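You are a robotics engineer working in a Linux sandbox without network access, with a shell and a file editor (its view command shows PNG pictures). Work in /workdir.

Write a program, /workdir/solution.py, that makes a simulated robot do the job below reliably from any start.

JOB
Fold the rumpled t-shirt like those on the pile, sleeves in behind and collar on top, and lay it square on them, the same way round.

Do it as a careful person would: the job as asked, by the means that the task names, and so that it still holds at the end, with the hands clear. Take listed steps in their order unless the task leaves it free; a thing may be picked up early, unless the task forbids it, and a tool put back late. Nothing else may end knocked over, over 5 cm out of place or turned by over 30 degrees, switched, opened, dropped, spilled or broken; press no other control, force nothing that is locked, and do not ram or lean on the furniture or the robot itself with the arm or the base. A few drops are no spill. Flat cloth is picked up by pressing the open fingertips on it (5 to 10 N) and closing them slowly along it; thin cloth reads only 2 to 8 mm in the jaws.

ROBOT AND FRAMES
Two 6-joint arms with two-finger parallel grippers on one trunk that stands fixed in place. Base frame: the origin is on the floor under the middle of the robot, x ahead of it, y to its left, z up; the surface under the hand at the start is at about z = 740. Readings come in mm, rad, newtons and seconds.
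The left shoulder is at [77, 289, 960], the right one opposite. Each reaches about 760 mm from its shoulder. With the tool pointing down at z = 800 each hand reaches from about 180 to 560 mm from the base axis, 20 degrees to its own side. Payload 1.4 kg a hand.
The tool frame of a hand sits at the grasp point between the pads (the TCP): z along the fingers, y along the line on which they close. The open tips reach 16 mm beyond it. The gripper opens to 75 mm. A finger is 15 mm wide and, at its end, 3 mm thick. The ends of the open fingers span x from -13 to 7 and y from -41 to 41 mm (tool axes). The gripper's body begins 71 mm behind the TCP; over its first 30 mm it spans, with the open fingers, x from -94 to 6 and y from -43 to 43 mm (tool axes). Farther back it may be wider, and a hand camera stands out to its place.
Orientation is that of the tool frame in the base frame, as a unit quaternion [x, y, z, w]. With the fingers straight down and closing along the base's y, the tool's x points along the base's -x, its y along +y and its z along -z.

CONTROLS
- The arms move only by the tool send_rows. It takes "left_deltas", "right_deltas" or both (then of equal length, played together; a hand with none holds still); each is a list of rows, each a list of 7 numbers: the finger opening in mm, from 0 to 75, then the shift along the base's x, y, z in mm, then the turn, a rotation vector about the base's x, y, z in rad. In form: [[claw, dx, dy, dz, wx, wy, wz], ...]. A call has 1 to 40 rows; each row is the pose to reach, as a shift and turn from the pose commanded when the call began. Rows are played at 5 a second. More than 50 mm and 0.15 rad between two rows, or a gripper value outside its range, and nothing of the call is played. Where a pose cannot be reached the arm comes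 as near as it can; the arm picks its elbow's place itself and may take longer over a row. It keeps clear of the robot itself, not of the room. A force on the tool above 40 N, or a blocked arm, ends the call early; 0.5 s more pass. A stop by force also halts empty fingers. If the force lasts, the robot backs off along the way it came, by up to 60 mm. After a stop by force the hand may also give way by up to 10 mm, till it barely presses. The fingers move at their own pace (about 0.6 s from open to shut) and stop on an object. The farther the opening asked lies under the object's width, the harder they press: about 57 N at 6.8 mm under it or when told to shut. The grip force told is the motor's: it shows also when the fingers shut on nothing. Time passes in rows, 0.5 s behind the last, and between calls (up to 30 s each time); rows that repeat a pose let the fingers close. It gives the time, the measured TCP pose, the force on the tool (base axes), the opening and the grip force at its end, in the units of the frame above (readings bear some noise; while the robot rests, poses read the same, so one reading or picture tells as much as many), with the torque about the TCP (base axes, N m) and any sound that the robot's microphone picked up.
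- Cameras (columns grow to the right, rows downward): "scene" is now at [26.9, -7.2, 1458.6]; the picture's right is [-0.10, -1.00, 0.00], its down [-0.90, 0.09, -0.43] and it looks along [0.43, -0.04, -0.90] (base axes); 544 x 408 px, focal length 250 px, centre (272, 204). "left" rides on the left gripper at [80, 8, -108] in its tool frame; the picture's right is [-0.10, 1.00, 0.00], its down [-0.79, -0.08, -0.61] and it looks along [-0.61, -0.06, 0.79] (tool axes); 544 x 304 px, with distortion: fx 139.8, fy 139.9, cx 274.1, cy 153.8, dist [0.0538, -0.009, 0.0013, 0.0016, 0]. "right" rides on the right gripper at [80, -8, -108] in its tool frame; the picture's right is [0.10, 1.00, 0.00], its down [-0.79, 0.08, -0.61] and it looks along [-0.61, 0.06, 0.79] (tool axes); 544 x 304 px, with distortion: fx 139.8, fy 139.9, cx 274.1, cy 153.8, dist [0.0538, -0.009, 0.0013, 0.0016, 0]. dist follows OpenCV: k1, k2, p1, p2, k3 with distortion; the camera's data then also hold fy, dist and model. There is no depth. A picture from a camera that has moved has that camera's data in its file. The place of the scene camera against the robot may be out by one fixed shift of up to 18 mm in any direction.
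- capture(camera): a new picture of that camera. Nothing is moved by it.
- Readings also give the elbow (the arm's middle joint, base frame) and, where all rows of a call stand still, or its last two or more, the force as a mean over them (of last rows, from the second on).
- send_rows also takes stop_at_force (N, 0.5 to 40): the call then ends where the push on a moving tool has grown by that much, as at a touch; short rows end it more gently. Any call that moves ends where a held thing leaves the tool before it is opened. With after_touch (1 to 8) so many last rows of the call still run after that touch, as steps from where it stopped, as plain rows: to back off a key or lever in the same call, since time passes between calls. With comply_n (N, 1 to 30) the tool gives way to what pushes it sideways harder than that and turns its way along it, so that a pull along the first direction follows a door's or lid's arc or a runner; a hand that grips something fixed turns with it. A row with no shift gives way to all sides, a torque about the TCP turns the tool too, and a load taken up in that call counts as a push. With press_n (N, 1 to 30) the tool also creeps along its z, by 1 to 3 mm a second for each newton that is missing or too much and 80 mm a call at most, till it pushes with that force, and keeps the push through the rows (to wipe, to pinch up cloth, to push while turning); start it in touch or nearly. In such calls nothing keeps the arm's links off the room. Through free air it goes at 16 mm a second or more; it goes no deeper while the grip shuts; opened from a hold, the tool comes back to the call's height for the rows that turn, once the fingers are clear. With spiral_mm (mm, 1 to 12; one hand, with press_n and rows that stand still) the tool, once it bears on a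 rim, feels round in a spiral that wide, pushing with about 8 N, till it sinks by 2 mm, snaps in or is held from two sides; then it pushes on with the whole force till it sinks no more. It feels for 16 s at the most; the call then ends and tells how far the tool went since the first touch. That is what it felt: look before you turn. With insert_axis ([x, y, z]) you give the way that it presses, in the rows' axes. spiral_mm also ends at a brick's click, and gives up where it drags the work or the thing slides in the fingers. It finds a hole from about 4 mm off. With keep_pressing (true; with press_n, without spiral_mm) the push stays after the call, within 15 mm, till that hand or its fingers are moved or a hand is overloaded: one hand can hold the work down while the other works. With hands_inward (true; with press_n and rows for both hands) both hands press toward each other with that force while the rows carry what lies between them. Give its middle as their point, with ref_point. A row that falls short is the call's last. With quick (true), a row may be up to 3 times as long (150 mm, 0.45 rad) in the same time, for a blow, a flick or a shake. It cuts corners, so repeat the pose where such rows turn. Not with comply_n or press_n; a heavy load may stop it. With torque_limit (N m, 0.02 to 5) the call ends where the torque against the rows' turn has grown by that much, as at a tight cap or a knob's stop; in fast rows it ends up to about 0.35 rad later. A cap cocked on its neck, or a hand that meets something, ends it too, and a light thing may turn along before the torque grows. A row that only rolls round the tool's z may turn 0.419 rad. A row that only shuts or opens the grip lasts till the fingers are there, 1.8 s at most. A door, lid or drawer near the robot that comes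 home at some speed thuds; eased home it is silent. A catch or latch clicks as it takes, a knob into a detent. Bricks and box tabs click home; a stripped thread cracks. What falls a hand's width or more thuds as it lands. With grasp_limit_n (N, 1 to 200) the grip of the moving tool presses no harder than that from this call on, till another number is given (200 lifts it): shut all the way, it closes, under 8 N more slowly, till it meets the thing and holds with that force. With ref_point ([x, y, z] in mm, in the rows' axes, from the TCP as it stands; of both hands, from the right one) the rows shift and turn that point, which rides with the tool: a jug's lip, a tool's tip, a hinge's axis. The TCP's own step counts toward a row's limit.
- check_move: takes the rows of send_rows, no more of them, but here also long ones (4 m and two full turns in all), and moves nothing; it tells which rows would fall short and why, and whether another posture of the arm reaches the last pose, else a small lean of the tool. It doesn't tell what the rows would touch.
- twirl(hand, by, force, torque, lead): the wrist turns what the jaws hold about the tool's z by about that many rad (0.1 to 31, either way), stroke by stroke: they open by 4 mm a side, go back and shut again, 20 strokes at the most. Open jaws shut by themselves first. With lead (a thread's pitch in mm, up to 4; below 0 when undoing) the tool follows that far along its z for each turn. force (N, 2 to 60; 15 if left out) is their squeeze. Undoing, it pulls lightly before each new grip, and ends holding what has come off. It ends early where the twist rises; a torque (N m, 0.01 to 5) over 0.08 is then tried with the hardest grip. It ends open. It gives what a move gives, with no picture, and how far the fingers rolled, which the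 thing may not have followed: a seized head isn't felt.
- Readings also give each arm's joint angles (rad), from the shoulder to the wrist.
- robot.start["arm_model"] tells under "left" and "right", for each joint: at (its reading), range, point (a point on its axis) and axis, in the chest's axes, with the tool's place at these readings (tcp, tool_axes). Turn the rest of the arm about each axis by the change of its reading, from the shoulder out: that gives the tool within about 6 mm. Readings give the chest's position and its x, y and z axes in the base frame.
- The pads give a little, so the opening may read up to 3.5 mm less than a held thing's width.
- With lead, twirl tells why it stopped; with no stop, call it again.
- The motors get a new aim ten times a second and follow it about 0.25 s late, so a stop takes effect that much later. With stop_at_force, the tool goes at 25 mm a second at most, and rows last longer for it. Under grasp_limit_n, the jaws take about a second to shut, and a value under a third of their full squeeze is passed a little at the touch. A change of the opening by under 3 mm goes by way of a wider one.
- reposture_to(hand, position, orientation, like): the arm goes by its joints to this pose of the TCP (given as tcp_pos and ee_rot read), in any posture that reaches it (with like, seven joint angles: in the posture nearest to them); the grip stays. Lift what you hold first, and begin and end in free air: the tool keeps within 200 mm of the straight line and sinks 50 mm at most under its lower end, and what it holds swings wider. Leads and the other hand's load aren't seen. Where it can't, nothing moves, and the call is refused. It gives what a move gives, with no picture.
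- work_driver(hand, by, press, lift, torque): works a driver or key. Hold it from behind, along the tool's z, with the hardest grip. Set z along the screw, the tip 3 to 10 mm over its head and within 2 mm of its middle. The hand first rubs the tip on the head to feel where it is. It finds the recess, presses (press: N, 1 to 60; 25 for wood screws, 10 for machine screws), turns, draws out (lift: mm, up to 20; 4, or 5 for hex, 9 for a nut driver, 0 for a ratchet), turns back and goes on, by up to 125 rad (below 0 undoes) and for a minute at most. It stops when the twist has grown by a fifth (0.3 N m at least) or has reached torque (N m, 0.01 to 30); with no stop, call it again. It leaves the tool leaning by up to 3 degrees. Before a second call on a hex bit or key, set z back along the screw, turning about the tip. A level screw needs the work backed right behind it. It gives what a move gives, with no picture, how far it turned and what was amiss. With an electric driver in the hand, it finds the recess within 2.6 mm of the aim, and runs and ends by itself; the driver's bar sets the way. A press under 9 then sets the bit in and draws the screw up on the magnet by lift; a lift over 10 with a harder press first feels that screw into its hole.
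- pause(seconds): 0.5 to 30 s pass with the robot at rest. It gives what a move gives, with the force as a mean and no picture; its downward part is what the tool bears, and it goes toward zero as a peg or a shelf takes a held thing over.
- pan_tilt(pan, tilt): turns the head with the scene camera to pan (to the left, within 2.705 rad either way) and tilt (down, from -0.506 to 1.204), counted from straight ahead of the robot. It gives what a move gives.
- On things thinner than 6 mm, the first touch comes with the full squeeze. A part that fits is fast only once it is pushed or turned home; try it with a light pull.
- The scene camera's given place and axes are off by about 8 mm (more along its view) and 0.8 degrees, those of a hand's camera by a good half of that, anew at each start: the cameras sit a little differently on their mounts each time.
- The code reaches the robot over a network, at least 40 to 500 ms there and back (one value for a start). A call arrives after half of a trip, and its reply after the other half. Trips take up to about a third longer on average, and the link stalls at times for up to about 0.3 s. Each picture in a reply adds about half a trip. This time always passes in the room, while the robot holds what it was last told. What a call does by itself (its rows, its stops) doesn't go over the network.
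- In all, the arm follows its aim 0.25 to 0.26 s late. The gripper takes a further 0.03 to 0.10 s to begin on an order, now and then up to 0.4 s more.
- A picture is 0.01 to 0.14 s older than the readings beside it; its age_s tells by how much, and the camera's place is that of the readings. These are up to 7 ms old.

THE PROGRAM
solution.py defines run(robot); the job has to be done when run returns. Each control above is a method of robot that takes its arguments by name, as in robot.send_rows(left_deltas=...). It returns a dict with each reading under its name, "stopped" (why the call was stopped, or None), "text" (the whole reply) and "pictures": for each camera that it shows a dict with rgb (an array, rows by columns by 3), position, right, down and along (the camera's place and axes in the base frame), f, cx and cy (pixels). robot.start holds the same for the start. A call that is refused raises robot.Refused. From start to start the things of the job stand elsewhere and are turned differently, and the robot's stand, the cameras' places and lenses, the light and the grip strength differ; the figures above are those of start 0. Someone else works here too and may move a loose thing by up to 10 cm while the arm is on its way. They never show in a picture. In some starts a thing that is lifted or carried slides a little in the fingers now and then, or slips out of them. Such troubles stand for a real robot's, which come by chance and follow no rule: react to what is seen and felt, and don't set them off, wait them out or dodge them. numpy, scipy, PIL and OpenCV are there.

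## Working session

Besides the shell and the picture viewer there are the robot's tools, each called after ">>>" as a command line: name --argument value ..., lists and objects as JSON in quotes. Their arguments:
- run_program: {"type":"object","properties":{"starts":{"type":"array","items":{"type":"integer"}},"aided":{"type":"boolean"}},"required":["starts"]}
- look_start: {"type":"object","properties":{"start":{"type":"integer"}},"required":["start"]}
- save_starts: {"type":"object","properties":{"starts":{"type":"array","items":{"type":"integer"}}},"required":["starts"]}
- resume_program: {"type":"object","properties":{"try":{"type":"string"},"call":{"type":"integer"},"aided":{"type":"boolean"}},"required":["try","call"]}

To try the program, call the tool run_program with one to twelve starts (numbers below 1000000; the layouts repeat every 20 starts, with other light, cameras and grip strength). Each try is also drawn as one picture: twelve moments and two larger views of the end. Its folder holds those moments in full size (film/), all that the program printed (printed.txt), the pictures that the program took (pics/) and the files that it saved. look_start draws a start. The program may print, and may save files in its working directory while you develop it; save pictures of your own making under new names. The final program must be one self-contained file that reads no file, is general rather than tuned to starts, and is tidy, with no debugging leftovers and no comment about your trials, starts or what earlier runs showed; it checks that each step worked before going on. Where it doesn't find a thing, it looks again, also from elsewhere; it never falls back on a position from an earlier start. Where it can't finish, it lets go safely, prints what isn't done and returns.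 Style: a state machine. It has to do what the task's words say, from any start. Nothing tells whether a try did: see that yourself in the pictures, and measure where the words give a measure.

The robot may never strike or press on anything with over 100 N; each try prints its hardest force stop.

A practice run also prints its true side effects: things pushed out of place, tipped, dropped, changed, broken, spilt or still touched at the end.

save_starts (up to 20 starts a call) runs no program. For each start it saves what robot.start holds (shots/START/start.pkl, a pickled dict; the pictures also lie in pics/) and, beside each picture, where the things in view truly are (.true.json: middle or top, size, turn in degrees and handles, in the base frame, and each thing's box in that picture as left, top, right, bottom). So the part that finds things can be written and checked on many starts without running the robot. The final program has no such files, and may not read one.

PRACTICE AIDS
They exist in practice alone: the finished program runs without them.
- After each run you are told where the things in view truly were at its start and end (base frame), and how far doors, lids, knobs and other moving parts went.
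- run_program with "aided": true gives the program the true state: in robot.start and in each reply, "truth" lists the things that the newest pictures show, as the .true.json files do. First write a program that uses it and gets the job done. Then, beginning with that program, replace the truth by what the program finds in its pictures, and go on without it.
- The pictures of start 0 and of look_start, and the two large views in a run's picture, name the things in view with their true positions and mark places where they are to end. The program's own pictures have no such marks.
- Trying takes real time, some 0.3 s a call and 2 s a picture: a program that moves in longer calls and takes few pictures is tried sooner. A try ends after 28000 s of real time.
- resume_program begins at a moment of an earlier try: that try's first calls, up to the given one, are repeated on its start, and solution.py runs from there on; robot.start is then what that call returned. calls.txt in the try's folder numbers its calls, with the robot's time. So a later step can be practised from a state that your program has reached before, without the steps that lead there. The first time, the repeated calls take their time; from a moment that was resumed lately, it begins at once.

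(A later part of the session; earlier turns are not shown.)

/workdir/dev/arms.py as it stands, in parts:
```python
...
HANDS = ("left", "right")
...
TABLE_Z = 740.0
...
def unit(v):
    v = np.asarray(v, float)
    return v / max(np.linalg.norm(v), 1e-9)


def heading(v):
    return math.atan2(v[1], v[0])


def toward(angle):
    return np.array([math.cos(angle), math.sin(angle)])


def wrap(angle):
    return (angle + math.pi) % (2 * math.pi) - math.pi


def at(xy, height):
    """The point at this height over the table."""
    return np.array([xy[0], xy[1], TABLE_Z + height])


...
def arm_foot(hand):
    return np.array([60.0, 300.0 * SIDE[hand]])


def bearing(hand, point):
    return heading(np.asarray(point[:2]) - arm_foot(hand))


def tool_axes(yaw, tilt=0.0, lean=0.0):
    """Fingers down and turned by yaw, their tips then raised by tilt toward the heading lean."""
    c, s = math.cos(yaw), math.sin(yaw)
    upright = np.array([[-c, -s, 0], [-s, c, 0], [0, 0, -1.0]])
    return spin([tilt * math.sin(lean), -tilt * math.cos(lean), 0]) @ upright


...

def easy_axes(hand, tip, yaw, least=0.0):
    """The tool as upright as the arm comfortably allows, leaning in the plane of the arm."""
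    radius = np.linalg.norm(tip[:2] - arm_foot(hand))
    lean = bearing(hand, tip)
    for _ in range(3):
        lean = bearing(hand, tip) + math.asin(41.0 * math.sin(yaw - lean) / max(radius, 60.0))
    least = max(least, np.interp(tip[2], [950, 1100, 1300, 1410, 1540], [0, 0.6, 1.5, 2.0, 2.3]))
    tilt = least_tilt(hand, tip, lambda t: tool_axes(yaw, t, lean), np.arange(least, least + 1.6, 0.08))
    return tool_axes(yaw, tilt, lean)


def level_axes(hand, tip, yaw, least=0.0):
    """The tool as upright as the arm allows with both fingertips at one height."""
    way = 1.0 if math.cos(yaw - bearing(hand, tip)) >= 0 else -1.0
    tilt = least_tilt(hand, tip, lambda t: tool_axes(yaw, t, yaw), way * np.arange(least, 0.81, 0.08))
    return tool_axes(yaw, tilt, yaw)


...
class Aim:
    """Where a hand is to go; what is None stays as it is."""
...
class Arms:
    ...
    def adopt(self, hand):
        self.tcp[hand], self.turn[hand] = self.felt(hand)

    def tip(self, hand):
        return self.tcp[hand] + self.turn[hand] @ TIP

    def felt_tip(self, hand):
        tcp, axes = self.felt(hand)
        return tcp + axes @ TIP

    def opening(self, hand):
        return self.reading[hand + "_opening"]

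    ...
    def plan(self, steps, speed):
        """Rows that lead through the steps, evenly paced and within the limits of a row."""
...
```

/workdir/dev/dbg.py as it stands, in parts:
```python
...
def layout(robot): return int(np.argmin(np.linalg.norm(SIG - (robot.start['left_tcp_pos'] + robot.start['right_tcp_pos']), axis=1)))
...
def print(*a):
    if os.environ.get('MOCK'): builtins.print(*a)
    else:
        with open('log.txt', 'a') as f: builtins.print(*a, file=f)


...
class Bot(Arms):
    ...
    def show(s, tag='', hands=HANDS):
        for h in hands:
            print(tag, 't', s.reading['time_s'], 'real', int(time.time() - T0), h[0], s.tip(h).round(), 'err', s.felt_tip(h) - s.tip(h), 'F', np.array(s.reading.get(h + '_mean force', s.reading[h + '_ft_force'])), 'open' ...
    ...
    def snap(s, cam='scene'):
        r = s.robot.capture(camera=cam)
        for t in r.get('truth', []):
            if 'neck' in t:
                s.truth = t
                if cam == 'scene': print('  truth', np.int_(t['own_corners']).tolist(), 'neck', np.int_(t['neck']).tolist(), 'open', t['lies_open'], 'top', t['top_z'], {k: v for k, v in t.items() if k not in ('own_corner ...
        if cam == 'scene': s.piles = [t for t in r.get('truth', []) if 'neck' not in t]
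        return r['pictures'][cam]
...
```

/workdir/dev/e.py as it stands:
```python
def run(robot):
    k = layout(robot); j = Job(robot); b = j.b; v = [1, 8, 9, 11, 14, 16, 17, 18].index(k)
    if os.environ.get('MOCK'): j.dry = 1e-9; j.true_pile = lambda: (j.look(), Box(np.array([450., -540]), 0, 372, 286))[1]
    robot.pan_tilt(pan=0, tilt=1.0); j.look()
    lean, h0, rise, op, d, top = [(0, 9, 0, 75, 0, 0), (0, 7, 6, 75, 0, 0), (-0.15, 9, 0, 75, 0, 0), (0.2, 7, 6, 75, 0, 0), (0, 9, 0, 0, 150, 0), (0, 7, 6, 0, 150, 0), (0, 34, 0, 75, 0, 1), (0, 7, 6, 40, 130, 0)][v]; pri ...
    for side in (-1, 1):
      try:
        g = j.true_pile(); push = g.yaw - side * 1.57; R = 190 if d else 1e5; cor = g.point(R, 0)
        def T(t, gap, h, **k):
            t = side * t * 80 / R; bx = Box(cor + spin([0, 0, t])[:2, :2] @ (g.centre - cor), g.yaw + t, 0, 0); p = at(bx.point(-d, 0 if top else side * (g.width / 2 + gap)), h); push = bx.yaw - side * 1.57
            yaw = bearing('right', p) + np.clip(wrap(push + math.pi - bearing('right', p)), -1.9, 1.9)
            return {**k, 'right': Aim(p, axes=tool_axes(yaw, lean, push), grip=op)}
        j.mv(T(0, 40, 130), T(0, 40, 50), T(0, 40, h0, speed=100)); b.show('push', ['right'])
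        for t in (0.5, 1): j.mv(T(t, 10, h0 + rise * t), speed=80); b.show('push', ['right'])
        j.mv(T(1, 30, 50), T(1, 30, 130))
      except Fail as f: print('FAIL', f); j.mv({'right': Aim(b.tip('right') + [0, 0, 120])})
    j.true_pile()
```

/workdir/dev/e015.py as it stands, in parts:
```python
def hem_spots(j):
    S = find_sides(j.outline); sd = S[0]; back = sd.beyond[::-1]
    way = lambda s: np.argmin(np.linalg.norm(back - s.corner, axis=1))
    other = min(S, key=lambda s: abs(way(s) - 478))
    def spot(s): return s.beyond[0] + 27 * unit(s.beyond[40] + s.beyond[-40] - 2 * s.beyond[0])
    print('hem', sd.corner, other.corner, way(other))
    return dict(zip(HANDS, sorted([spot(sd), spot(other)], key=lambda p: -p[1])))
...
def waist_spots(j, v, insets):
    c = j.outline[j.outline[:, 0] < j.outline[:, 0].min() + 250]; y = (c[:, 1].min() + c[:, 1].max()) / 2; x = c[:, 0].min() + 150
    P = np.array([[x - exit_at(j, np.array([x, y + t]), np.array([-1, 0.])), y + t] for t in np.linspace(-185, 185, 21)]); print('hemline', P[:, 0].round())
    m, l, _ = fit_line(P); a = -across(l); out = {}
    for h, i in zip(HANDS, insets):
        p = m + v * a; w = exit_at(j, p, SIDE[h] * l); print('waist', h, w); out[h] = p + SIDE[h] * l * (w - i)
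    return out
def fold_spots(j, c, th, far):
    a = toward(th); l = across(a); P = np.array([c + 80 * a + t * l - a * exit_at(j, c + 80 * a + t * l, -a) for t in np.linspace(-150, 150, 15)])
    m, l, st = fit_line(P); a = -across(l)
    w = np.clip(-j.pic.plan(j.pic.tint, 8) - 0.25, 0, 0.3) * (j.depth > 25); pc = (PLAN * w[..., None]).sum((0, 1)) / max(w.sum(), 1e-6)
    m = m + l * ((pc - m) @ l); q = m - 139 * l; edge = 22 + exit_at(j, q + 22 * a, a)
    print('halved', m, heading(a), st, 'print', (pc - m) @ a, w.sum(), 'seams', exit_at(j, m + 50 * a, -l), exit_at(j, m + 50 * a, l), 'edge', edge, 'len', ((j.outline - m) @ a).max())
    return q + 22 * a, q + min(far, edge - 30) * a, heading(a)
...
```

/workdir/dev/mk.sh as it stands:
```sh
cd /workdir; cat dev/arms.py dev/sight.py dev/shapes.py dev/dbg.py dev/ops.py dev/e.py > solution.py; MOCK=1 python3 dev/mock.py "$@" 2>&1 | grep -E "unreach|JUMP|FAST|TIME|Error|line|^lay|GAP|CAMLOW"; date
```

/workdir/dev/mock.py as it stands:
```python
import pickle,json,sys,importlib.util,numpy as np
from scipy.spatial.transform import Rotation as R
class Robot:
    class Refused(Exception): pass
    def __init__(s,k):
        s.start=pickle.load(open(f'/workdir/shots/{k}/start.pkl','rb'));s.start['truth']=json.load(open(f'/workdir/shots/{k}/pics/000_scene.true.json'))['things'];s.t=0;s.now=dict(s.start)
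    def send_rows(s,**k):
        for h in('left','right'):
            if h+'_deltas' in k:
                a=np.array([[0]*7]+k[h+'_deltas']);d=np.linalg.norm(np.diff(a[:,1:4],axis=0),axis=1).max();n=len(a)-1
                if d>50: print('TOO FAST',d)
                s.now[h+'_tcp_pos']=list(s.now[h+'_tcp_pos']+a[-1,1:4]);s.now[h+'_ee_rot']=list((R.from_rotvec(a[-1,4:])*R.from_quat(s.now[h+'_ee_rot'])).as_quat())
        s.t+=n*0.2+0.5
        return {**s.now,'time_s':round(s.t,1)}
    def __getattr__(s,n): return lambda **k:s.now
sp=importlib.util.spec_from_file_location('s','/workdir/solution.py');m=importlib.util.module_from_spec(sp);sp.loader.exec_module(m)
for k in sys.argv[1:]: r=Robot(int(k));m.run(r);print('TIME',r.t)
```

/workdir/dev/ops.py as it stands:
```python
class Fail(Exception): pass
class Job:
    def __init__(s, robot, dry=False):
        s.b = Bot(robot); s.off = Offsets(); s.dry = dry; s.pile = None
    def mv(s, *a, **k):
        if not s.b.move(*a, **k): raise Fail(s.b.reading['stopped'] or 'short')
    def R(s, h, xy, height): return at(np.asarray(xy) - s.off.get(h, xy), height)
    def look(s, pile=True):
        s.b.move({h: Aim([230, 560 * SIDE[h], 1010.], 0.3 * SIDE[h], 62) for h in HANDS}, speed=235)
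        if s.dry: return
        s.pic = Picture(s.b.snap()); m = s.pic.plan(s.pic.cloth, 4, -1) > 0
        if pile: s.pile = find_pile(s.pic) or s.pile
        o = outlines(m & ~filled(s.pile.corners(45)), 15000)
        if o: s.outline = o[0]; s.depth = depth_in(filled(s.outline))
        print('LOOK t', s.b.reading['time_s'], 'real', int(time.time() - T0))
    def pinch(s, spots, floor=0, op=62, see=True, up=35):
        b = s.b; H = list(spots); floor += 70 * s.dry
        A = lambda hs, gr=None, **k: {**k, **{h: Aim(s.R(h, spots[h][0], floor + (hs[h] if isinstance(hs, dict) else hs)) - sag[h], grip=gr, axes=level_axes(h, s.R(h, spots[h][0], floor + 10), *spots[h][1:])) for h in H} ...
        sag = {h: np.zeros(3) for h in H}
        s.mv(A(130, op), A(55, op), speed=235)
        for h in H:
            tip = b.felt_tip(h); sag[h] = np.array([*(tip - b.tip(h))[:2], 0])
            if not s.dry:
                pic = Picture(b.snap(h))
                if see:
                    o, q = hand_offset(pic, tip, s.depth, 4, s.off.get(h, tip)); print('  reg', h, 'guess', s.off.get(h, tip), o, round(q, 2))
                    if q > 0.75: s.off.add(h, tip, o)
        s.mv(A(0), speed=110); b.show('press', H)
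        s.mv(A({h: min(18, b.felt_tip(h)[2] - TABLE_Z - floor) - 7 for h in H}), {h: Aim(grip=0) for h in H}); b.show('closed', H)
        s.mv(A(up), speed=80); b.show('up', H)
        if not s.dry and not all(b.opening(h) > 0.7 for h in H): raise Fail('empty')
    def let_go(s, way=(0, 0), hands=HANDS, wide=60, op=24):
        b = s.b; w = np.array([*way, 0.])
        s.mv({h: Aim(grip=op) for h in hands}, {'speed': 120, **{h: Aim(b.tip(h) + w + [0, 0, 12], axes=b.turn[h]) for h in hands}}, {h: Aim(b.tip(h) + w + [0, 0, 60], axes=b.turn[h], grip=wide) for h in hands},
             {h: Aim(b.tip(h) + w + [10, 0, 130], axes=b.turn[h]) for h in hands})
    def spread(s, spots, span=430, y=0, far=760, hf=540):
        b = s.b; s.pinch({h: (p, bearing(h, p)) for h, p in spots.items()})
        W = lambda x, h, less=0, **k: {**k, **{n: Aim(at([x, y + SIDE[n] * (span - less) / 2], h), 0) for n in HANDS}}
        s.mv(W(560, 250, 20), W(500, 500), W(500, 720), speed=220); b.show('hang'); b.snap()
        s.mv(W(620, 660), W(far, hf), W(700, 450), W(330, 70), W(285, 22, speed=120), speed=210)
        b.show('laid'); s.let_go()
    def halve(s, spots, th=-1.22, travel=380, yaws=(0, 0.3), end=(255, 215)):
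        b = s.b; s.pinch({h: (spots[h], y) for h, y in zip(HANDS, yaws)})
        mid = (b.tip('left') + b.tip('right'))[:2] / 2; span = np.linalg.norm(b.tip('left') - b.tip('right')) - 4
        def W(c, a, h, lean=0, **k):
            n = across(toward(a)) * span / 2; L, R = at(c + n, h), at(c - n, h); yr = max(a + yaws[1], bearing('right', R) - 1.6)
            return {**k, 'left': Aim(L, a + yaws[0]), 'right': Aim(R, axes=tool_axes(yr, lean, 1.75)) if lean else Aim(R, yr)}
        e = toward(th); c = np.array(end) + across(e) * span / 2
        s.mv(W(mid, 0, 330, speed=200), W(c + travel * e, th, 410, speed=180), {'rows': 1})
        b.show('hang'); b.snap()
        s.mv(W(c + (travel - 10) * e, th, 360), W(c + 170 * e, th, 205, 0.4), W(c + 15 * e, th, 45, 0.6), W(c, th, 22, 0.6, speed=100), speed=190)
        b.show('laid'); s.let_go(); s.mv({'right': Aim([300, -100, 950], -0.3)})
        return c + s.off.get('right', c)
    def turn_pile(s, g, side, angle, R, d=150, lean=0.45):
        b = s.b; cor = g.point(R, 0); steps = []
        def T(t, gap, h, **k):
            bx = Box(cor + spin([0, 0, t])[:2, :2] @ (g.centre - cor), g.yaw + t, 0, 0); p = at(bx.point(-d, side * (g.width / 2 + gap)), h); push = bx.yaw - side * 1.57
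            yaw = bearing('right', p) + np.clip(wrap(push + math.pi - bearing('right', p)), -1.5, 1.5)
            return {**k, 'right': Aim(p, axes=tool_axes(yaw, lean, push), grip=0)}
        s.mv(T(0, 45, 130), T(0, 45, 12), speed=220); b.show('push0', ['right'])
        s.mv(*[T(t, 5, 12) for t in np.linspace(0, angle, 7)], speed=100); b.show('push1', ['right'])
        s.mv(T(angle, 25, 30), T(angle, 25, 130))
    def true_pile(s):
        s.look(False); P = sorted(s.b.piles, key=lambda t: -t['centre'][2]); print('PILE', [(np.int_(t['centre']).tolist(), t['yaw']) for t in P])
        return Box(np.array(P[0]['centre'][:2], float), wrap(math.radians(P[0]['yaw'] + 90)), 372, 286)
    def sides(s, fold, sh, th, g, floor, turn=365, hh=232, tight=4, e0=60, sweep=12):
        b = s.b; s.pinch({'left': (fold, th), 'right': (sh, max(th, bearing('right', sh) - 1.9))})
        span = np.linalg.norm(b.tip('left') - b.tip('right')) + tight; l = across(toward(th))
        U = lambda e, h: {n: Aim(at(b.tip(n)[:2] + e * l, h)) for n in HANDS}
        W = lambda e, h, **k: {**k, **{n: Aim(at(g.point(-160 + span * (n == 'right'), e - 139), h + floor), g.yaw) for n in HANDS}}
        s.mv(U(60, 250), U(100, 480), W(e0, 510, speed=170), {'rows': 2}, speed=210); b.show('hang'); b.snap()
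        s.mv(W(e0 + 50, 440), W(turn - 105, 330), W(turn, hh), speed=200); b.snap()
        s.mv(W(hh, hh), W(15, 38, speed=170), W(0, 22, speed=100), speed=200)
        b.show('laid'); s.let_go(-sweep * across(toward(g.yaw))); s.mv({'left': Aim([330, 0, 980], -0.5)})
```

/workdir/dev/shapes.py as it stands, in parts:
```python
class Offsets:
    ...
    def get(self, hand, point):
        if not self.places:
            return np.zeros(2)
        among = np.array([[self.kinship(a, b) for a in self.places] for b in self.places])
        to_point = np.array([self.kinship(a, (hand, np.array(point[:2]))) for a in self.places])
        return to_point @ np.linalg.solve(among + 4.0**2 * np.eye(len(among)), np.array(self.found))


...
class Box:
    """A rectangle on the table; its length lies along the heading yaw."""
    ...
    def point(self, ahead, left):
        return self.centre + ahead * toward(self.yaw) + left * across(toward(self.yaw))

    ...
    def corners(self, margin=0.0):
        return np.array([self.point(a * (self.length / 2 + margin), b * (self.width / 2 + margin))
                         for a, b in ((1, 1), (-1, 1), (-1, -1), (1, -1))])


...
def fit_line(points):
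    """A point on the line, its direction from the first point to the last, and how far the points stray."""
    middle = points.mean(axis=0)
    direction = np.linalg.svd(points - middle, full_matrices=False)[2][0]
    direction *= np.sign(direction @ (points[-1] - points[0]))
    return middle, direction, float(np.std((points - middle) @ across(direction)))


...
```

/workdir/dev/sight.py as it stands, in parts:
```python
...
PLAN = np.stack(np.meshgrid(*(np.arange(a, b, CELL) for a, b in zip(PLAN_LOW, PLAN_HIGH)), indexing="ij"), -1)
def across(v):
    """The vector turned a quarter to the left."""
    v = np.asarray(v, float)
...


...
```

```bash
cd /workdir && python3 - <<'E'
s=open('dev/arms.py').read()
s=s.replace('''def easy_axes(hand, tip, yaw, least=0.0):
    """The tool as upright as the arm comfortably allows, leaning in the plane of the arm."""
    radius =''','''def within_roll(hand, tip, yaw):
    """The nearest yaw that the wrist can roll to."""
    return bearing(hand, tip) + float(np.clip(wrap(yaw - bearing(hand, tip)), -1.85, 1.85))


def easy_axes(hand, tip, yaw, least=0.0):
    """The tool as upright as the arm comfortably allows, leaning in the plane of the arm."""
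    yaw = within_roll(hand, tip, yaw)
    radius =''').replace('''    way = 1.0 if math.cos(yaw - bearing(hand, tip))''','''    yaw = within_roll(hand, tip, yaw)
    way = 1.0 if math.cos(yaw - bearing(hand, tip))''')
open('dev/arms.py','w').write(s)
s=open('dev/ops.py').read()
s=s.replace("see=True, up=35):","see=True, up=35, deep=7, rows=1, press=0, tries=2):")
a=s.index("        s.mv(A({h: min(18");b=s.index("    def let_go")
s=s[:a]+'''        Z = lambda d: {h: min(18, b.felt_tip(h)[2] - TABLE_Z - floor) - d for h in H}
        if press: s.mv(A(Z(5), rows=3), {'rows': rows, **{h: Aim(grip=0) for h in H}}, press_n=press); [b.adopt(h) for h in H]
        else: s.mv(A(Z(deep)), {'rows': rows, **{h: Aim(grip=0) for h in H}})
        b.show('closed', H)
        s.mv(A(up), speed=80); b.show('up', H)
        miss = {h: spots[h] for h in H if b.opening(h) < 0.7}
        if not s.dry and miss:
            if tries == 0: raise Fail('empty')
            print('RETRY', list(miss)); s.pinch(miss, floor, 72, False, up, deep + 3, 4, tries=tries - 1)
'''+s[b:]
s=s.replace("def let_go(s, way=(0, 0), hands=HANDS, wide=60, op=24):","def let_go(s, way=(0, 0), hands=HANDS, wide=60, op=24, out={}):").replace("w + [10, 0, 130], axes","w + out.get(h, [10, 0, 130]), axes")
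s=s.replace("s.let_go(); s.mv({'right': Aim([300, -100, 950], -0.3)})","s.let_go(out={'right': [20, -110, 85]}); s.mv({'right': Aim([300, -100, 950], -0.3)})")
s=s.replace("s.mv(W(620, 660), W(far, hf), W(700, 450), W(330, 70)","s.mv(W(600, 650), W(far, hf), W(670, hf - 40), W(330, 70)")
a=s.index("    def turn_pile");b=s.index("    def true_pile")
s=s[:a]+'''    def push(s, g, to, op=0, lean=0):
        b = s.b; ahead, side, _ = push_spot(g, to); print('arc', ahead, side, _); ahead = np.clip(ahead, -160 + op / 2, 160 - op / 2)
        def T(t, gap, h, **k):
            bx = on_arc(g, to, t); p = at(bx.point(ahead, side * (143 + gap)), h); push = bx.yaw - side * 1.57
            return {**k, 'right': Aim(p, axes=tool_axes(within_roll('right', p, push + math.pi), lean, push), grip=op)}
        s.mv(T(0, 40, 130), T(0, 40, 50), T(0, 40, 9, speed=100), *[T(t, 10 - 5 * t, 9 + 4 * t, speed=110) for t in np.linspace(0, 1, 7)]); b.show('push1', ['right'])
        s.mv(T(1, 30, 30), T(1, 30, 130))
    def drag(s, g, to):
        T = lambda p, h, **k: {**k, 'right': Aim(at(p, h), bearing('right', g.centre), 75)}; e = to.centre + 12 * unit(to.centre - g.centre)
        s.mv(T(g.centre, 130), T(g.centre, 70), T(g.centre, 34, speed=100), T(e, 34, speed=80), T(to.centre, 130))
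'''+s[b:]
s=s.replace("e0=60, sweep=12):\n        b = s.b; s.pinch({'left': (fold, th), 'right': (sh, max(th, bearing('right', sh) - 1.9))})","e0=60, sweep=12, **how):\n        b = s.b; s.pinch({'left': (fold, th), 'right': (sh, th)}, **how); b.snap()").replace("-160 + span","-165 + span")
s=s.replace("class Job:",'''def on_arc(g, to, t):
    da = wrap(to.yaw - g.yaw) + 1e-9; D = to.centre - g.centre
    return Box(g.centre + np.linalg.norm(D) * math.sin(t * da / 2) / math.sin(da / 2) * toward(heading(D) - (1 - t) * da / 2), g.yaw + t * da, g.length, g.width)
def push_spot(g, to):
    da = wrap(to.yaw - g.yaw); D = to.centre - g.centre; f = toward(heading(D) - da / 2 - g.yaw); side = -np.sign(f[1])
    q = -20500 * 2 * math.sin(da / 2) / np.linalg.norm(D) * across(f)
    return q[0] + f[0] * (side * 143 - q[1]) / f[1], side, abs(math.asin(f[0]))
def work_place(home):
    def cost(p):
        g = Box(p[:2], p[2], 372, 286); Lf = g.point(-165, -139); D = lambda h, q: np.linalg.norm(q - arm_foot(h)); a1, s1, ob = push_spot(home, g); a2 = push_spot(g, home)[0]
        over = [285 - Lf[0], D('left', Lf) - 650, D('left', g.point(-165, 226)) - 725, D('right', g.point(90, 226)) - 730, g.corners()[:, 1].max() + 130, abs(a1) - 150, abs(a2) - 140, 200 * (ob - 0.45),
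                250 - min(on_arc(home, g, t).point(a1, s1 * 150)[0] for t in (0.4, 0.7, 1))]
        return np.r_[np.maximum(over, 0), 0.02 * (p[:2] - [485, -370]), 5 * (p[2] + 1.05)]
    r = least_squares(cost, [500, -350, -1.05], x_scale=[1, 1, 0.005]); print('work', r.x[:2], round(r.x[2], 2), r.fun[:-3].round()); return Box(r.x[:2], r.x[2], 372, 286)
class Job:''')
open('dev/ops.py','w').write(s)
s=open('dev/e015.py').read()
s=s[:s.index('def run(')]+'''def logo(j):
    w = np.clip(-j.pic.plan(j.pic.tint, 4) - 0.7, 0, 0.3) * (j.depth > 10); print('logo', (PLAN * w[..., None]).sum((0, 1)) / max(w.sum(), 1e-6), w.sum())
def run(robot):
    k = layout(robot); j = Job(robot); v = k % 12; A = np.array
    if os.environ.get('MOCK'):
        j.dry = 1e-9; j.b.snap = lambda *a: 0; j.look(); j.spread({'left': A([670, 90.]), 'right': A([616, -295.])}, hf=440); j.look()
        j.halve({'left': A([550, 175.]), 'right': A([550, -205.])}); j.look()
        for c, y in (((450, -540), 0), ((419, -412), -0.1), ((393, -491), -0.05), ((512, -533), -0.16), ((463, -537), 0.24), ((450, -613), 0)):
            home = Box(A(c, float), y, 372, 286); g = work_place(home); j.push(home, g); j.look(); j.drag(g, home); j.look()
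            j.sides(A([325, 217.]), A([414, -30.]), -1.22, g, 39); j.look(); j.push(g, home, 75, 0.2); j.look()
        return
    try:
        robot.pan_tilt(pan=0, tilt=1.0); j.look(); home = j.true_pile()
        var = dict(span=420, hf=[440, 470][v % 2]); print('VAR', var)
        j.spread(hem_spots(j), y=max(0, j.pile.corners()[:, 1].max() + 330), **var); j.look(); logo(j)
        ins = [(53, 20), (30, 20)][v // 2 % 2]; sp = waist_spots(j, 275, ins); print('VAR', ins, sp)
        c = j.halve(sp, th=-1.27); j.look()
        spots = fold_spots(j, c, -1.27, 265); keep = j.depth
        w = work_place(home); j.push(home, w); g = j.true_pile()
        if np.linalg.norm(g.centre - w.centre) > 25: j.drag(g, w); g = j.true_pile()
        j.depth = keep
        HOW = [dict(op=o, deep=d, rows=r, press=p) for o in (75, 55) for d, r, p in ((7, 1, 0), (7, 8, 0), (13, 1, 0), (13, 8, 0), (0, 8, 6), (0, 8, 13))]
        q = spots[1] + 260 * across(toward(spots[2])); how = HOW[(v + 3) % 12]; print('TRIAL', how)
        j.pinch({'left': (q, bearing('left', q) - 0.5)}, see=False, up=45, **how); j.b.snap(); j.mv({'left': Aim(j.b.tip('left') - [0, 0, 25], axes=j.b.turn['left'])}); j.let_go(hands=['left']); j.mv({'left': Aim([330, 300, 900], -1.2)})
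        var = dict(sweep=[0, 15][v % 2], **HOW[v]); print('TRIAL', var)
        j.sides(*spots, g, 39, **var); j.true_pile()
        j.push(g, home, 75, 0.2); j.true_pile()
    except Fail as f: print('FAIL', f); j.b.snap()
'''
s=s.replace("m, l, st = fit_line(P); a = -across(l)\n    w =","m, l, st = fit_line(P); a = -across(l)\n    w =")
open('dev/e.py','w').write(s)
E
grep -E "reg|laid" runs/015_start3/log.txt | tail -4; sh dev/mk.sh 0 | cut -c1-150;  MOCK=1 python3 dev/mock.py 0 | grep -E "^work|^arc" | paste - - - | sed -E 's/(\.[0-9]{2})[0-9]+/\1/g'
```

```text
  reg left guess [-6.3 12.8] [-8.  18.1] 1.0
  reg right guess [-0.9  3.8] [ 9.2 -0.4] 1.0
laid t 60.2 real 493 l [586. 336. 762.] err [-2.  -3.1  2.8] F [-7.2 -0.8  1.8] open 4.6 52.2
laid t 60.2 real 493 r [255. 215. 762.] err [ 3.  -1.5 -1.2] F [-1.6 -4.7  2.2] open 4.2 8.8
  CAMLOW left 747 [670.  90. 740.]
  CAMLOW left 740 [670.  90. 733.]
  CAMLOW left 755 [670.  90. 775.]
  CAMLOW right 780 [ 330.2 -238.8  752.8]
TIME 409.6000000000001
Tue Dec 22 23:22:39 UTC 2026
work [ 502.8 -365. ] -1.0 [0. 0. 0. 0. 0. 0. 0. 0. 0.]	arc -79.86 -1.0 0.20	arc -140.00 1.0 0.20
work [ 533.3 -306.5] -1.22 [ 0.  0.  6.  0. 47. 16.  0.  0. 20.]	arc -165.80 -1.0 0.16	arc -117.90 1.0 0.16
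work [ 495.4 -357.1] -0.91 [1. 2. 0. 0. 8. 0. 0. 0. 6.]	arc -127.80 -1.0 0.17	arc -77.49 1.0 0.17
work [ 555.2 -354.5] -0.99 [0. 9. 0. 4. 9. 0. 7. 0. 0.]	arc -45.37 -1.0 0.33	arc -146.51 1.0 0.33
work [ 521.6 -363.5] -1.01 [0. 0. 0. 0. 0. 0. 0. 0. 0.]	arc -122.77 -1.0 0.06	arc -140.01 1.0 0.06
work [ 490.1 -368.7] -1.03 [0. 0. 0. 0. 0. 0. 0. 0. 0.]	arc -34.34 -1.0 0.35	arc -140.00 1.0 0.35
```

```bash
cd /workdir && ls dev runs | head -80 && cat dev/ops.py dev/e.py
```

```text
dev:
arms.py
dbg.py
e.py
e007.py
e014.py
e015.py
kin.py
last.py
lib0.py
mk.sh
mock.py
ops.py
ops014.py
shapes.py
sheet.py
sight.py
sum.sh
t_col.py
t_heap.py
t_reg.py
t_side.py
vis.py

runs:
002_start0
003_start0
004_start0
005_start0
005_start3
005_start6
005_start7
006_start0
006_start13
006_start2
006_start3
006_start5
006_start6
006_start9
007_start0
007_start1
007_start11
007_start12
007_start14
007_start16
007_start17
007_start18
007_start2
007_start4
007_start7
007_start8
008_start20
008_start21
008_start22
008_start23
008_start24
008_start25
008_start26
008_start27
008_start28
008_start29
008_start30
008_start31
009_start32
009_start33
009_start34
009_start35
009_start36
009_start37
009_start38
009_start39
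010_start0
010_start1
010_start2
010_start3
010_start4
010_start5
011_start0
011_start1
011_start10
class Fail(Exception): pass
def on_arc(g, to, t):
    da = wrap(to.yaw - g.yaw) + 1e-9; D = to.centre - g.centre
    return Box(g.centre + np.linalg.norm(D) * math.sin(t * da / 2) / math.sin(da / 2) * toward(heading(D) - (1 - t) * da / 2), g.yaw + t * da, g.length, g.width)
def push_spot(g, to):
    da = wrap(to.yaw - g.yaw); D = to.centre - g.centre; f = toward(heading(D) - da / 2 - g.yaw); side = -np.sign(f[1])
    q = -20500 * 2 * math.sin(da / 2) / np.linalg.norm(D) * across(f)
    return q[0] + f[0] * (side * 143 - q[1]) / f[1], side, abs(math.asin(f[0]))
def work_place(home):
    def cost(p):
        g = Box(p[:2], p[2], 372, 286); Lf = g.point(-165, -139); D = lambda h, q: np.linalg.norm(q - arm_foot(h)); a1, s1, ob = push_spot(home, g); a2 = push_spot(g, home)[0]
        over = [285 - Lf[0], D('left', Lf) - 650, D('left', g.point(-165, 226)) - 725, D('right', g.point(90, 226)) - 730, g.corners()[:, 1].max() + 130, abs(a1) - 150, abs(a2) - 140, 200 * (ob - 0.45),
                250 - min(on_arc(home, g, t).point(a1, s1 * 150)[0] for t in (0.4, 0.7, 1))]
        return np.r_[np.maximum(over, 0), 0.02 * (p[:2] - [485, -370]), 5 * (p[2] + 1.05)]
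    r = least_squares(cost, [500, -350, -1.05], x_scale=[1, 1, 0.005]); print('work', r.x[:2], round(r.x[2], 2), r.fun[:-3].round()); return Box(r.x[:2], r.x[2], 372, 286)
class Job:
    def __init__(s, robot, dry=False):
        s.b = Bot(robot); s.off = Offsets(); s.dry = dry; s.pile = None
    def mv(s, *a, **k):
        if not s.b.move(*a, **k): raise Fail(s.b.reading['stopped'] or 'short')
    def R(s, h, xy, height): return at(np.asarray(xy) - s.off.get(h, xy), height)
    def look(s, pile=True):
        s.b.move({h: Aim([230, 560 * SIDE[h], 1010.], 0.3 * SIDE[h], 62) for h in HANDS}, speed=235)
        if s.dry: return
        s.pic = Picture(s.b.snap()); m = s.pic.plan(s.pic.cloth, 4, -1) > 0
        if pile: s.pile = find_pile(s.pic) or s.pile
        o = outlines(m & ~filled(s.pile.corners(45)), 15000)
        if o: s.outline = o[0]; s.depth = depth_in(filled(s.outline))
        print('LOOK t', s.b.reading['time_s'], 'real', int(time.time() - T0))
    def pinch(s, spots, floor=0, op=62, see=True, up=35, deep=7, rows=1, press=0, tries=2):
        b = s.b; H = list(spots); floor += 70 * s.dry
        A = lambda hs, gr=None, **k: {**k, **{h: Aim(s.R(h, spots[h][0], floor + (hs[h] if isinstance(hs, dict) else hs)) - sag[h], grip=gr, axes=level_axes(h, s.R(h, spots[h][0], floor + 10), *spots[h][1:])) for h in H}}
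        sag = {h: np.zeros(3) for h in H}
        s.mv(A(130, op), A(55, op), speed=235)
        for h in H:
            tip = b.felt_tip(h); sag[h] = np.array([*(tip - b.tip(h))[:2], 0])
            if not s.dry:
                pic = Picture(b.snap(h))
                if see:
                    o, q = hand_offset(pic, tip, s.depth, 4, s.off.get(h, tip)); print('  reg', h, 'guess', s.off.get(h, tip), o, round(q, 2))
                    if q > 0.75: s.off.add(h, tip, o)
        s.mv(A(0), speed=110); b.show('press', H)
        Z = lambda d: {h: min(18, b.felt_tip(h)[2] - TABLE_Z - floor) - d for h in H}
        if press: s.mv(A(Z(5), rows=3), {'rows': rows, **{h: Aim(grip=0) for h in H}}, press_n=press); [b.adopt(h) for h in H]
        else: s.mv(A(Z(deep)), {'rows': rows, **{h: Aim(grip=0) for h in H}})
        b.show('closed', H)
        s.mv(A(up), speed=80); b.show('up', H)
        miss = {h: spots[h] for h in H if b.opening(h) < 0.7}
        if not s.dry and miss:
            if tries == 0: raise Fail('empty')
            print('RETRY', list(miss)); s.pinch(miss, floor, 72, False, up, deep + 3, 4, tries=tries - 1)
    def let_go(s, way=(0, 0), hands=HANDS, wide=60, op=24, out={}):
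        b = s.b; w = np.array([*way, 0.])
        s.mv({h: Aim(grip=op) for h in hands}, {'speed': 120, **{h: Aim(b.tip(h) + w + [0, 0, 12], axes=b.turn[h]) for h in hands}}, {h: Aim(b.tip(h) + w + [0, 0, 60], axes=b.turn[h], grip=wide) for h in hands},
             {h: Aim(b.tip(h) + w + out.get(h, [10, 0, 130]), axes=b.turn[h]) for h in hands})
    def spread(s, spots, span=430, y=0, far=760, hf=540):
        b = s.b; s.pinch({h: (p, bearing(h, p)) for h, p in spots.items()})
        W = lambda x, h, less=0, **k: {**k, **{n: Aim(at([x, y + SIDE[n] * (span - less) / 2], h), 0) for n in HANDS}}
        s.mv(W(560, 250, 20), W(500, 500), W(500, 720), speed=220); b.show('hang'); b.snap()
        s.mv(W(600, 650), W(far, hf), W(670, hf - 40), W(330, 70), W(285, 22, speed=120), speed=210)
        b.show('laid'); s.let_go()
    def halve(s, spots, th=-1.22, travel=380, yaws=(0, 0.3), end=(255, 215)):
        b = s.b; s.pinch({h: (spots[h], y) for h, y in zip(HANDS, yaws)})
        mid = (b.tip('left') + b.tip('right'))[:2] / 2; span = np.linalg.norm(b.tip('left') - b.tip('right')) - 4
        def W(c, a, h, lean=0, **k):
            n = across(toward(a)) * span / 2; L, R = at(c + n, h), at(c - n, h); yr = max(a + yaws[1], bearing('right', R) - 1.6)
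            return {**k, 'left': Aim(L, a + yaws[0]), 'right': Aim(R, axes=tool_axes(yr, lean, 1.75)) if lean else Aim(R, yr)}
        e = toward(th); c = np.array(end) + across(e) * span / 2
        s.mv(W(mid, 0, 330, speed=200), W(c + travel * e, th, 410, speed=180), {'rows': 1})
        b.show('hang'); b.snap()
        s.mv(W(c + (travel - 10) * e, th, 360), W(c + 170 * e, th, 205, 0.4), W(c + 15 * e, th, 45, 0.6), W(c, th, 22, 0.6, speed=100), speed=190)
        b.show('laid'); s.let_go(out={'right': [20, -110, 85]}); s.mv({'right': Aim([300, -100, 950], -0.3)})
        return c + s.off.get('right', c)
    def push(s, g, to, op=0, lean=0):
        b = s.b; ahead, side, _ = push_spot(g, to); print('arc', ahead, side, _); ahead = np.clip(ahead, -160 + op / 2, 160 - op / 2)
        def T(t, gap, h, **k):
            bx = on_arc(g, to, t); p = at(bx.point(ahead, side * (143 + gap)), h); push = bx.yaw - side * 1.57
            return {**k, 'right': Aim(p, axes=tool_axes(within_roll('right', p, push + math.pi), lean, push), grip=op)}
        s.mv(T(0, 40, 130), T(0, 40, 50), T(0, 40, 9, speed=100), *[T(t, 10 - 5 * t, 9 + 4 * t, speed=110) for t in np.linspace(0, 1, 7)]); b.show('push1', ['right'])
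        s.mv(T(1, 30, 30), T(1, 30, 130))
    def drag(s, g, to):
        T = lambda p, h, **k: {**k, 'right': Aim(at(p, h), bearing('right', g.centre), 75)}; e = to.centre + 12 * unit(to.centre - g.centre)
        s.mv(T(g.centre, 130), T(g.centre, 70), T(g.centre, 34, speed=100), T(e, 34, speed=80), T(to.centre, 130))
    def true_pile(s):
        s.look(False); P = sorted(s.b.piles, key=lambda t: -t['centre'][2]); print('PILE', [(np.int_(t['centre']).tolist(), t['yaw']) for t in P])
        return Box(np.array(P[0]['centre'][:2], float), wrap(math.radians(P[0]['yaw'] + 90)), 372, 286)
    def sides(s, fold, sh, th, g, floor, turn=365, hh=232, tight=4, e0=60, sweep=12, **how):
        b = s.b; s.pinch({'left': (fold, th), 'right': (sh, th)}, **how); b.snap()
        span = np.linalg.norm(b.tip('left') - b.tip('right')) + tight; l = across(toward(th))
        U = lambda e, h: {n: Aim(at(b.tip(n)[:2] + e * l, h)) for n in HANDS}
        W = lambda e, h, **k: {**k, **{n: Aim(at(g.point(-165 + span * (n == 'right'), e - 139), h + floor), g.yaw) for n in HANDS}}
        s.mv(U(60, 250), U(100, 480), W(e0, 510, speed=170), {'rows': 2}, speed=210); b.show('hang'); b.snap()
        s.mv(W(e0 + 50, 440), W(turn - 105, 330), W(turn, hh), speed=200); b.snap()
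        s.mv(W(hh, hh), W(15, 38, speed=170), W(0, 22, speed=100), speed=200)
        b.show('laid'); s.let_go(-sweep * across(toward(g.yaw))); s.mv({'left': Aim([330, 0, 980], -0.5)})
def hem_spots(j):
    S = find_sides(j.outline); sd = S[0]; back = sd.beyond[::-1]
    way = lambda s: np.argmin(np.linalg.norm(back - s.corner, axis=1))
    other = min(S, key=lambda s: abs(way(s) - 478))
    def spot(s): return s.beyond[0] + 27 * unit(s.beyond[40] + s.beyond[-40] - 2 * s.beyond[0])
    print('hem', sd.corner, other.corner, way(other))
    return dict(zip(HANDS, sorted([spot(sd), spot(other)], key=lambda p: -p[1])))
def exit_at(j, p, d, n=500):
    v = sample(j.depth, p + np.arange(n)[:, None] * d); return int(np.argmax(v < 0))
def waist_spots(j, v, insets):
    c = j.outline[j.outline[:, 0] < j.outline[:, 0].min() + 250]; y = (c[:, 1].min() + c[:, 1].max()) / 2; x = c[:, 0].min() + 150
    P = np.array([[x - exit_at(j, np.array([x, y + t]), np.array([-1, 0.])), y + t] for t in np.linspace(-185, 185, 21)]); print('hemline', P[:, 0].round())
    m, l, _ = fit_line(P); a = -across(l); out = {}
    for h, i in zip(HANDS, insets):
        p = m + v * a; w = exit_at(j, p, SIDE[h] * l); print('waist', h, w); out[h] = p + SIDE[h] * l * (w - i)
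    return out
def fold_spots(j, c, th, far):
    a = toward(th); l = across(a); P = np.array([c + 80 * a + t * l - a * exit_at(j, c + 80 * a + t * l, -a) for t in np.linspace(-150, 150, 15)])
    m, l, st = fit_line(P); a = -across(l)
    w = np.clip(-j.pic.plan(j.pic.tint, 8) - 0.25, 0, 0.3) * (j.depth > 25); pc = (PLAN * w[..., None]).sum((0, 1)) / max(w.sum(), 1e-6)
    m = m + l * ((pc - m) @ l); q = m - 139 * l; edge = 22 + exit_at(j, q + 22 * a, a)
    print('halved', m, heading(a), st, 'print', (pc - m) @ a, w.sum(), 'seams', exit_at(j, m + 50 * a, -l), exit_at(j, m + 50 * a, l), 'edge', edge, 'len', ((j.outline - m) @ a).max())
    return q + 22 * a, q + min(far, edge - 30) * a, heading(a)
def logo(j):
    w = np.clip(-j.pic.plan(j.pic.tint, 4) - 0.7, 0, 0.3) * (j.depth > 10); print('logo', (PLAN * w[..., None]).sum((0, 1)) / max(w.sum(), 1e-6), w.sum())
def run(robot):
    k = layout(robot); j = Job(robot); v = k % 12; A = np.array
    if os.environ.get('MOCK'):
        j.dry = 1e-9; j.b.snap = lambda *a: 0; j.look(); j.spread({'left': A([670, 90.]), 'right': A([616, -295.])}, hf=440); j.look()
        j.halve({'left': A([550, 175.]), 'right': A([550, -205.])}); j.look()
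        for c, y in (((450, -540), 0), ((419, -412), -0.1), ((393, -491), -0.05), ((512, -533), -0.16), ((463, -537), 0.24), ((450, -613), 0)):
            home = Box(A(c, float), y, 372, 286); g = work_place(home); j.push(home, g); j.look(); j.drag(g, home); j.look()
            j.sides(A([325, 217.]), A([414, -30.]), -1.22, g, 39); j.look(); j.push(g, home, 75, 0.2); j.look()
        return
    try:
        robot.pan_tilt(pan=0, tilt=1.0); j.look(); home = j.true_pile()
        var = dict(span=420, hf=[440, 470][v % 2]); print('VAR', var)
        j.spread(hem_spots(j), y=max(0, j.pile.corners()[:, 1].max() + 330), **var); j.look(); logo(j)
        ins = [(53, 20), (30, 20)][v // 2 % 2]; sp = waist_spots(j, 275, ins); print('VAR', ins, sp)
        c = j.halve(sp, th=-1.27); j.look()
        spots = fold_spots(j, c, -1.27, 265); keep = j.depth
        w = work_place(home); j.push(home, w); g = j.true_pile()
        if np.linalg.norm(g.centre - w.centre) > 25: j.drag(g, w); g = j.true_pile()
        j.depth = keep
        HOW = [dict(op=o, deep=d, rows=r, press=p) for o in (75, 55) for d, r, p in ((7, 1, 0), (7, 8, 0), (13, 1, 0), (13, 8, 0), (0, 8, 6), (0, 8, 13))]
        q = spots[1] + 260 * across(toward(spots[2])); how = HOW[(v + 3) % 12]; print('TRIAL', how)
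        j.pinch({'left': (q, bearing('left', q) - 0.5)}, see=False, up=45, **how); j.b.snap(); j.mv({'left': Aim(j.b.tip('left') - [0, 0, 25], axes=j.b.turn['left'])}); j.let_go(hands=['left']); j.mv({'left': Aim([330, 300, 900], -1.2)})
        var = dict(sweep=[0, 15][v % 2], **HOW[v]); print('TRIAL', var)
        j.sides(*spots, g, 39, **var); j.true_pile()
        j.push(g, home, 75, 0.2); j.true_pile()
    except Fail as f: print('FAIL', f); j.b.snap()
```

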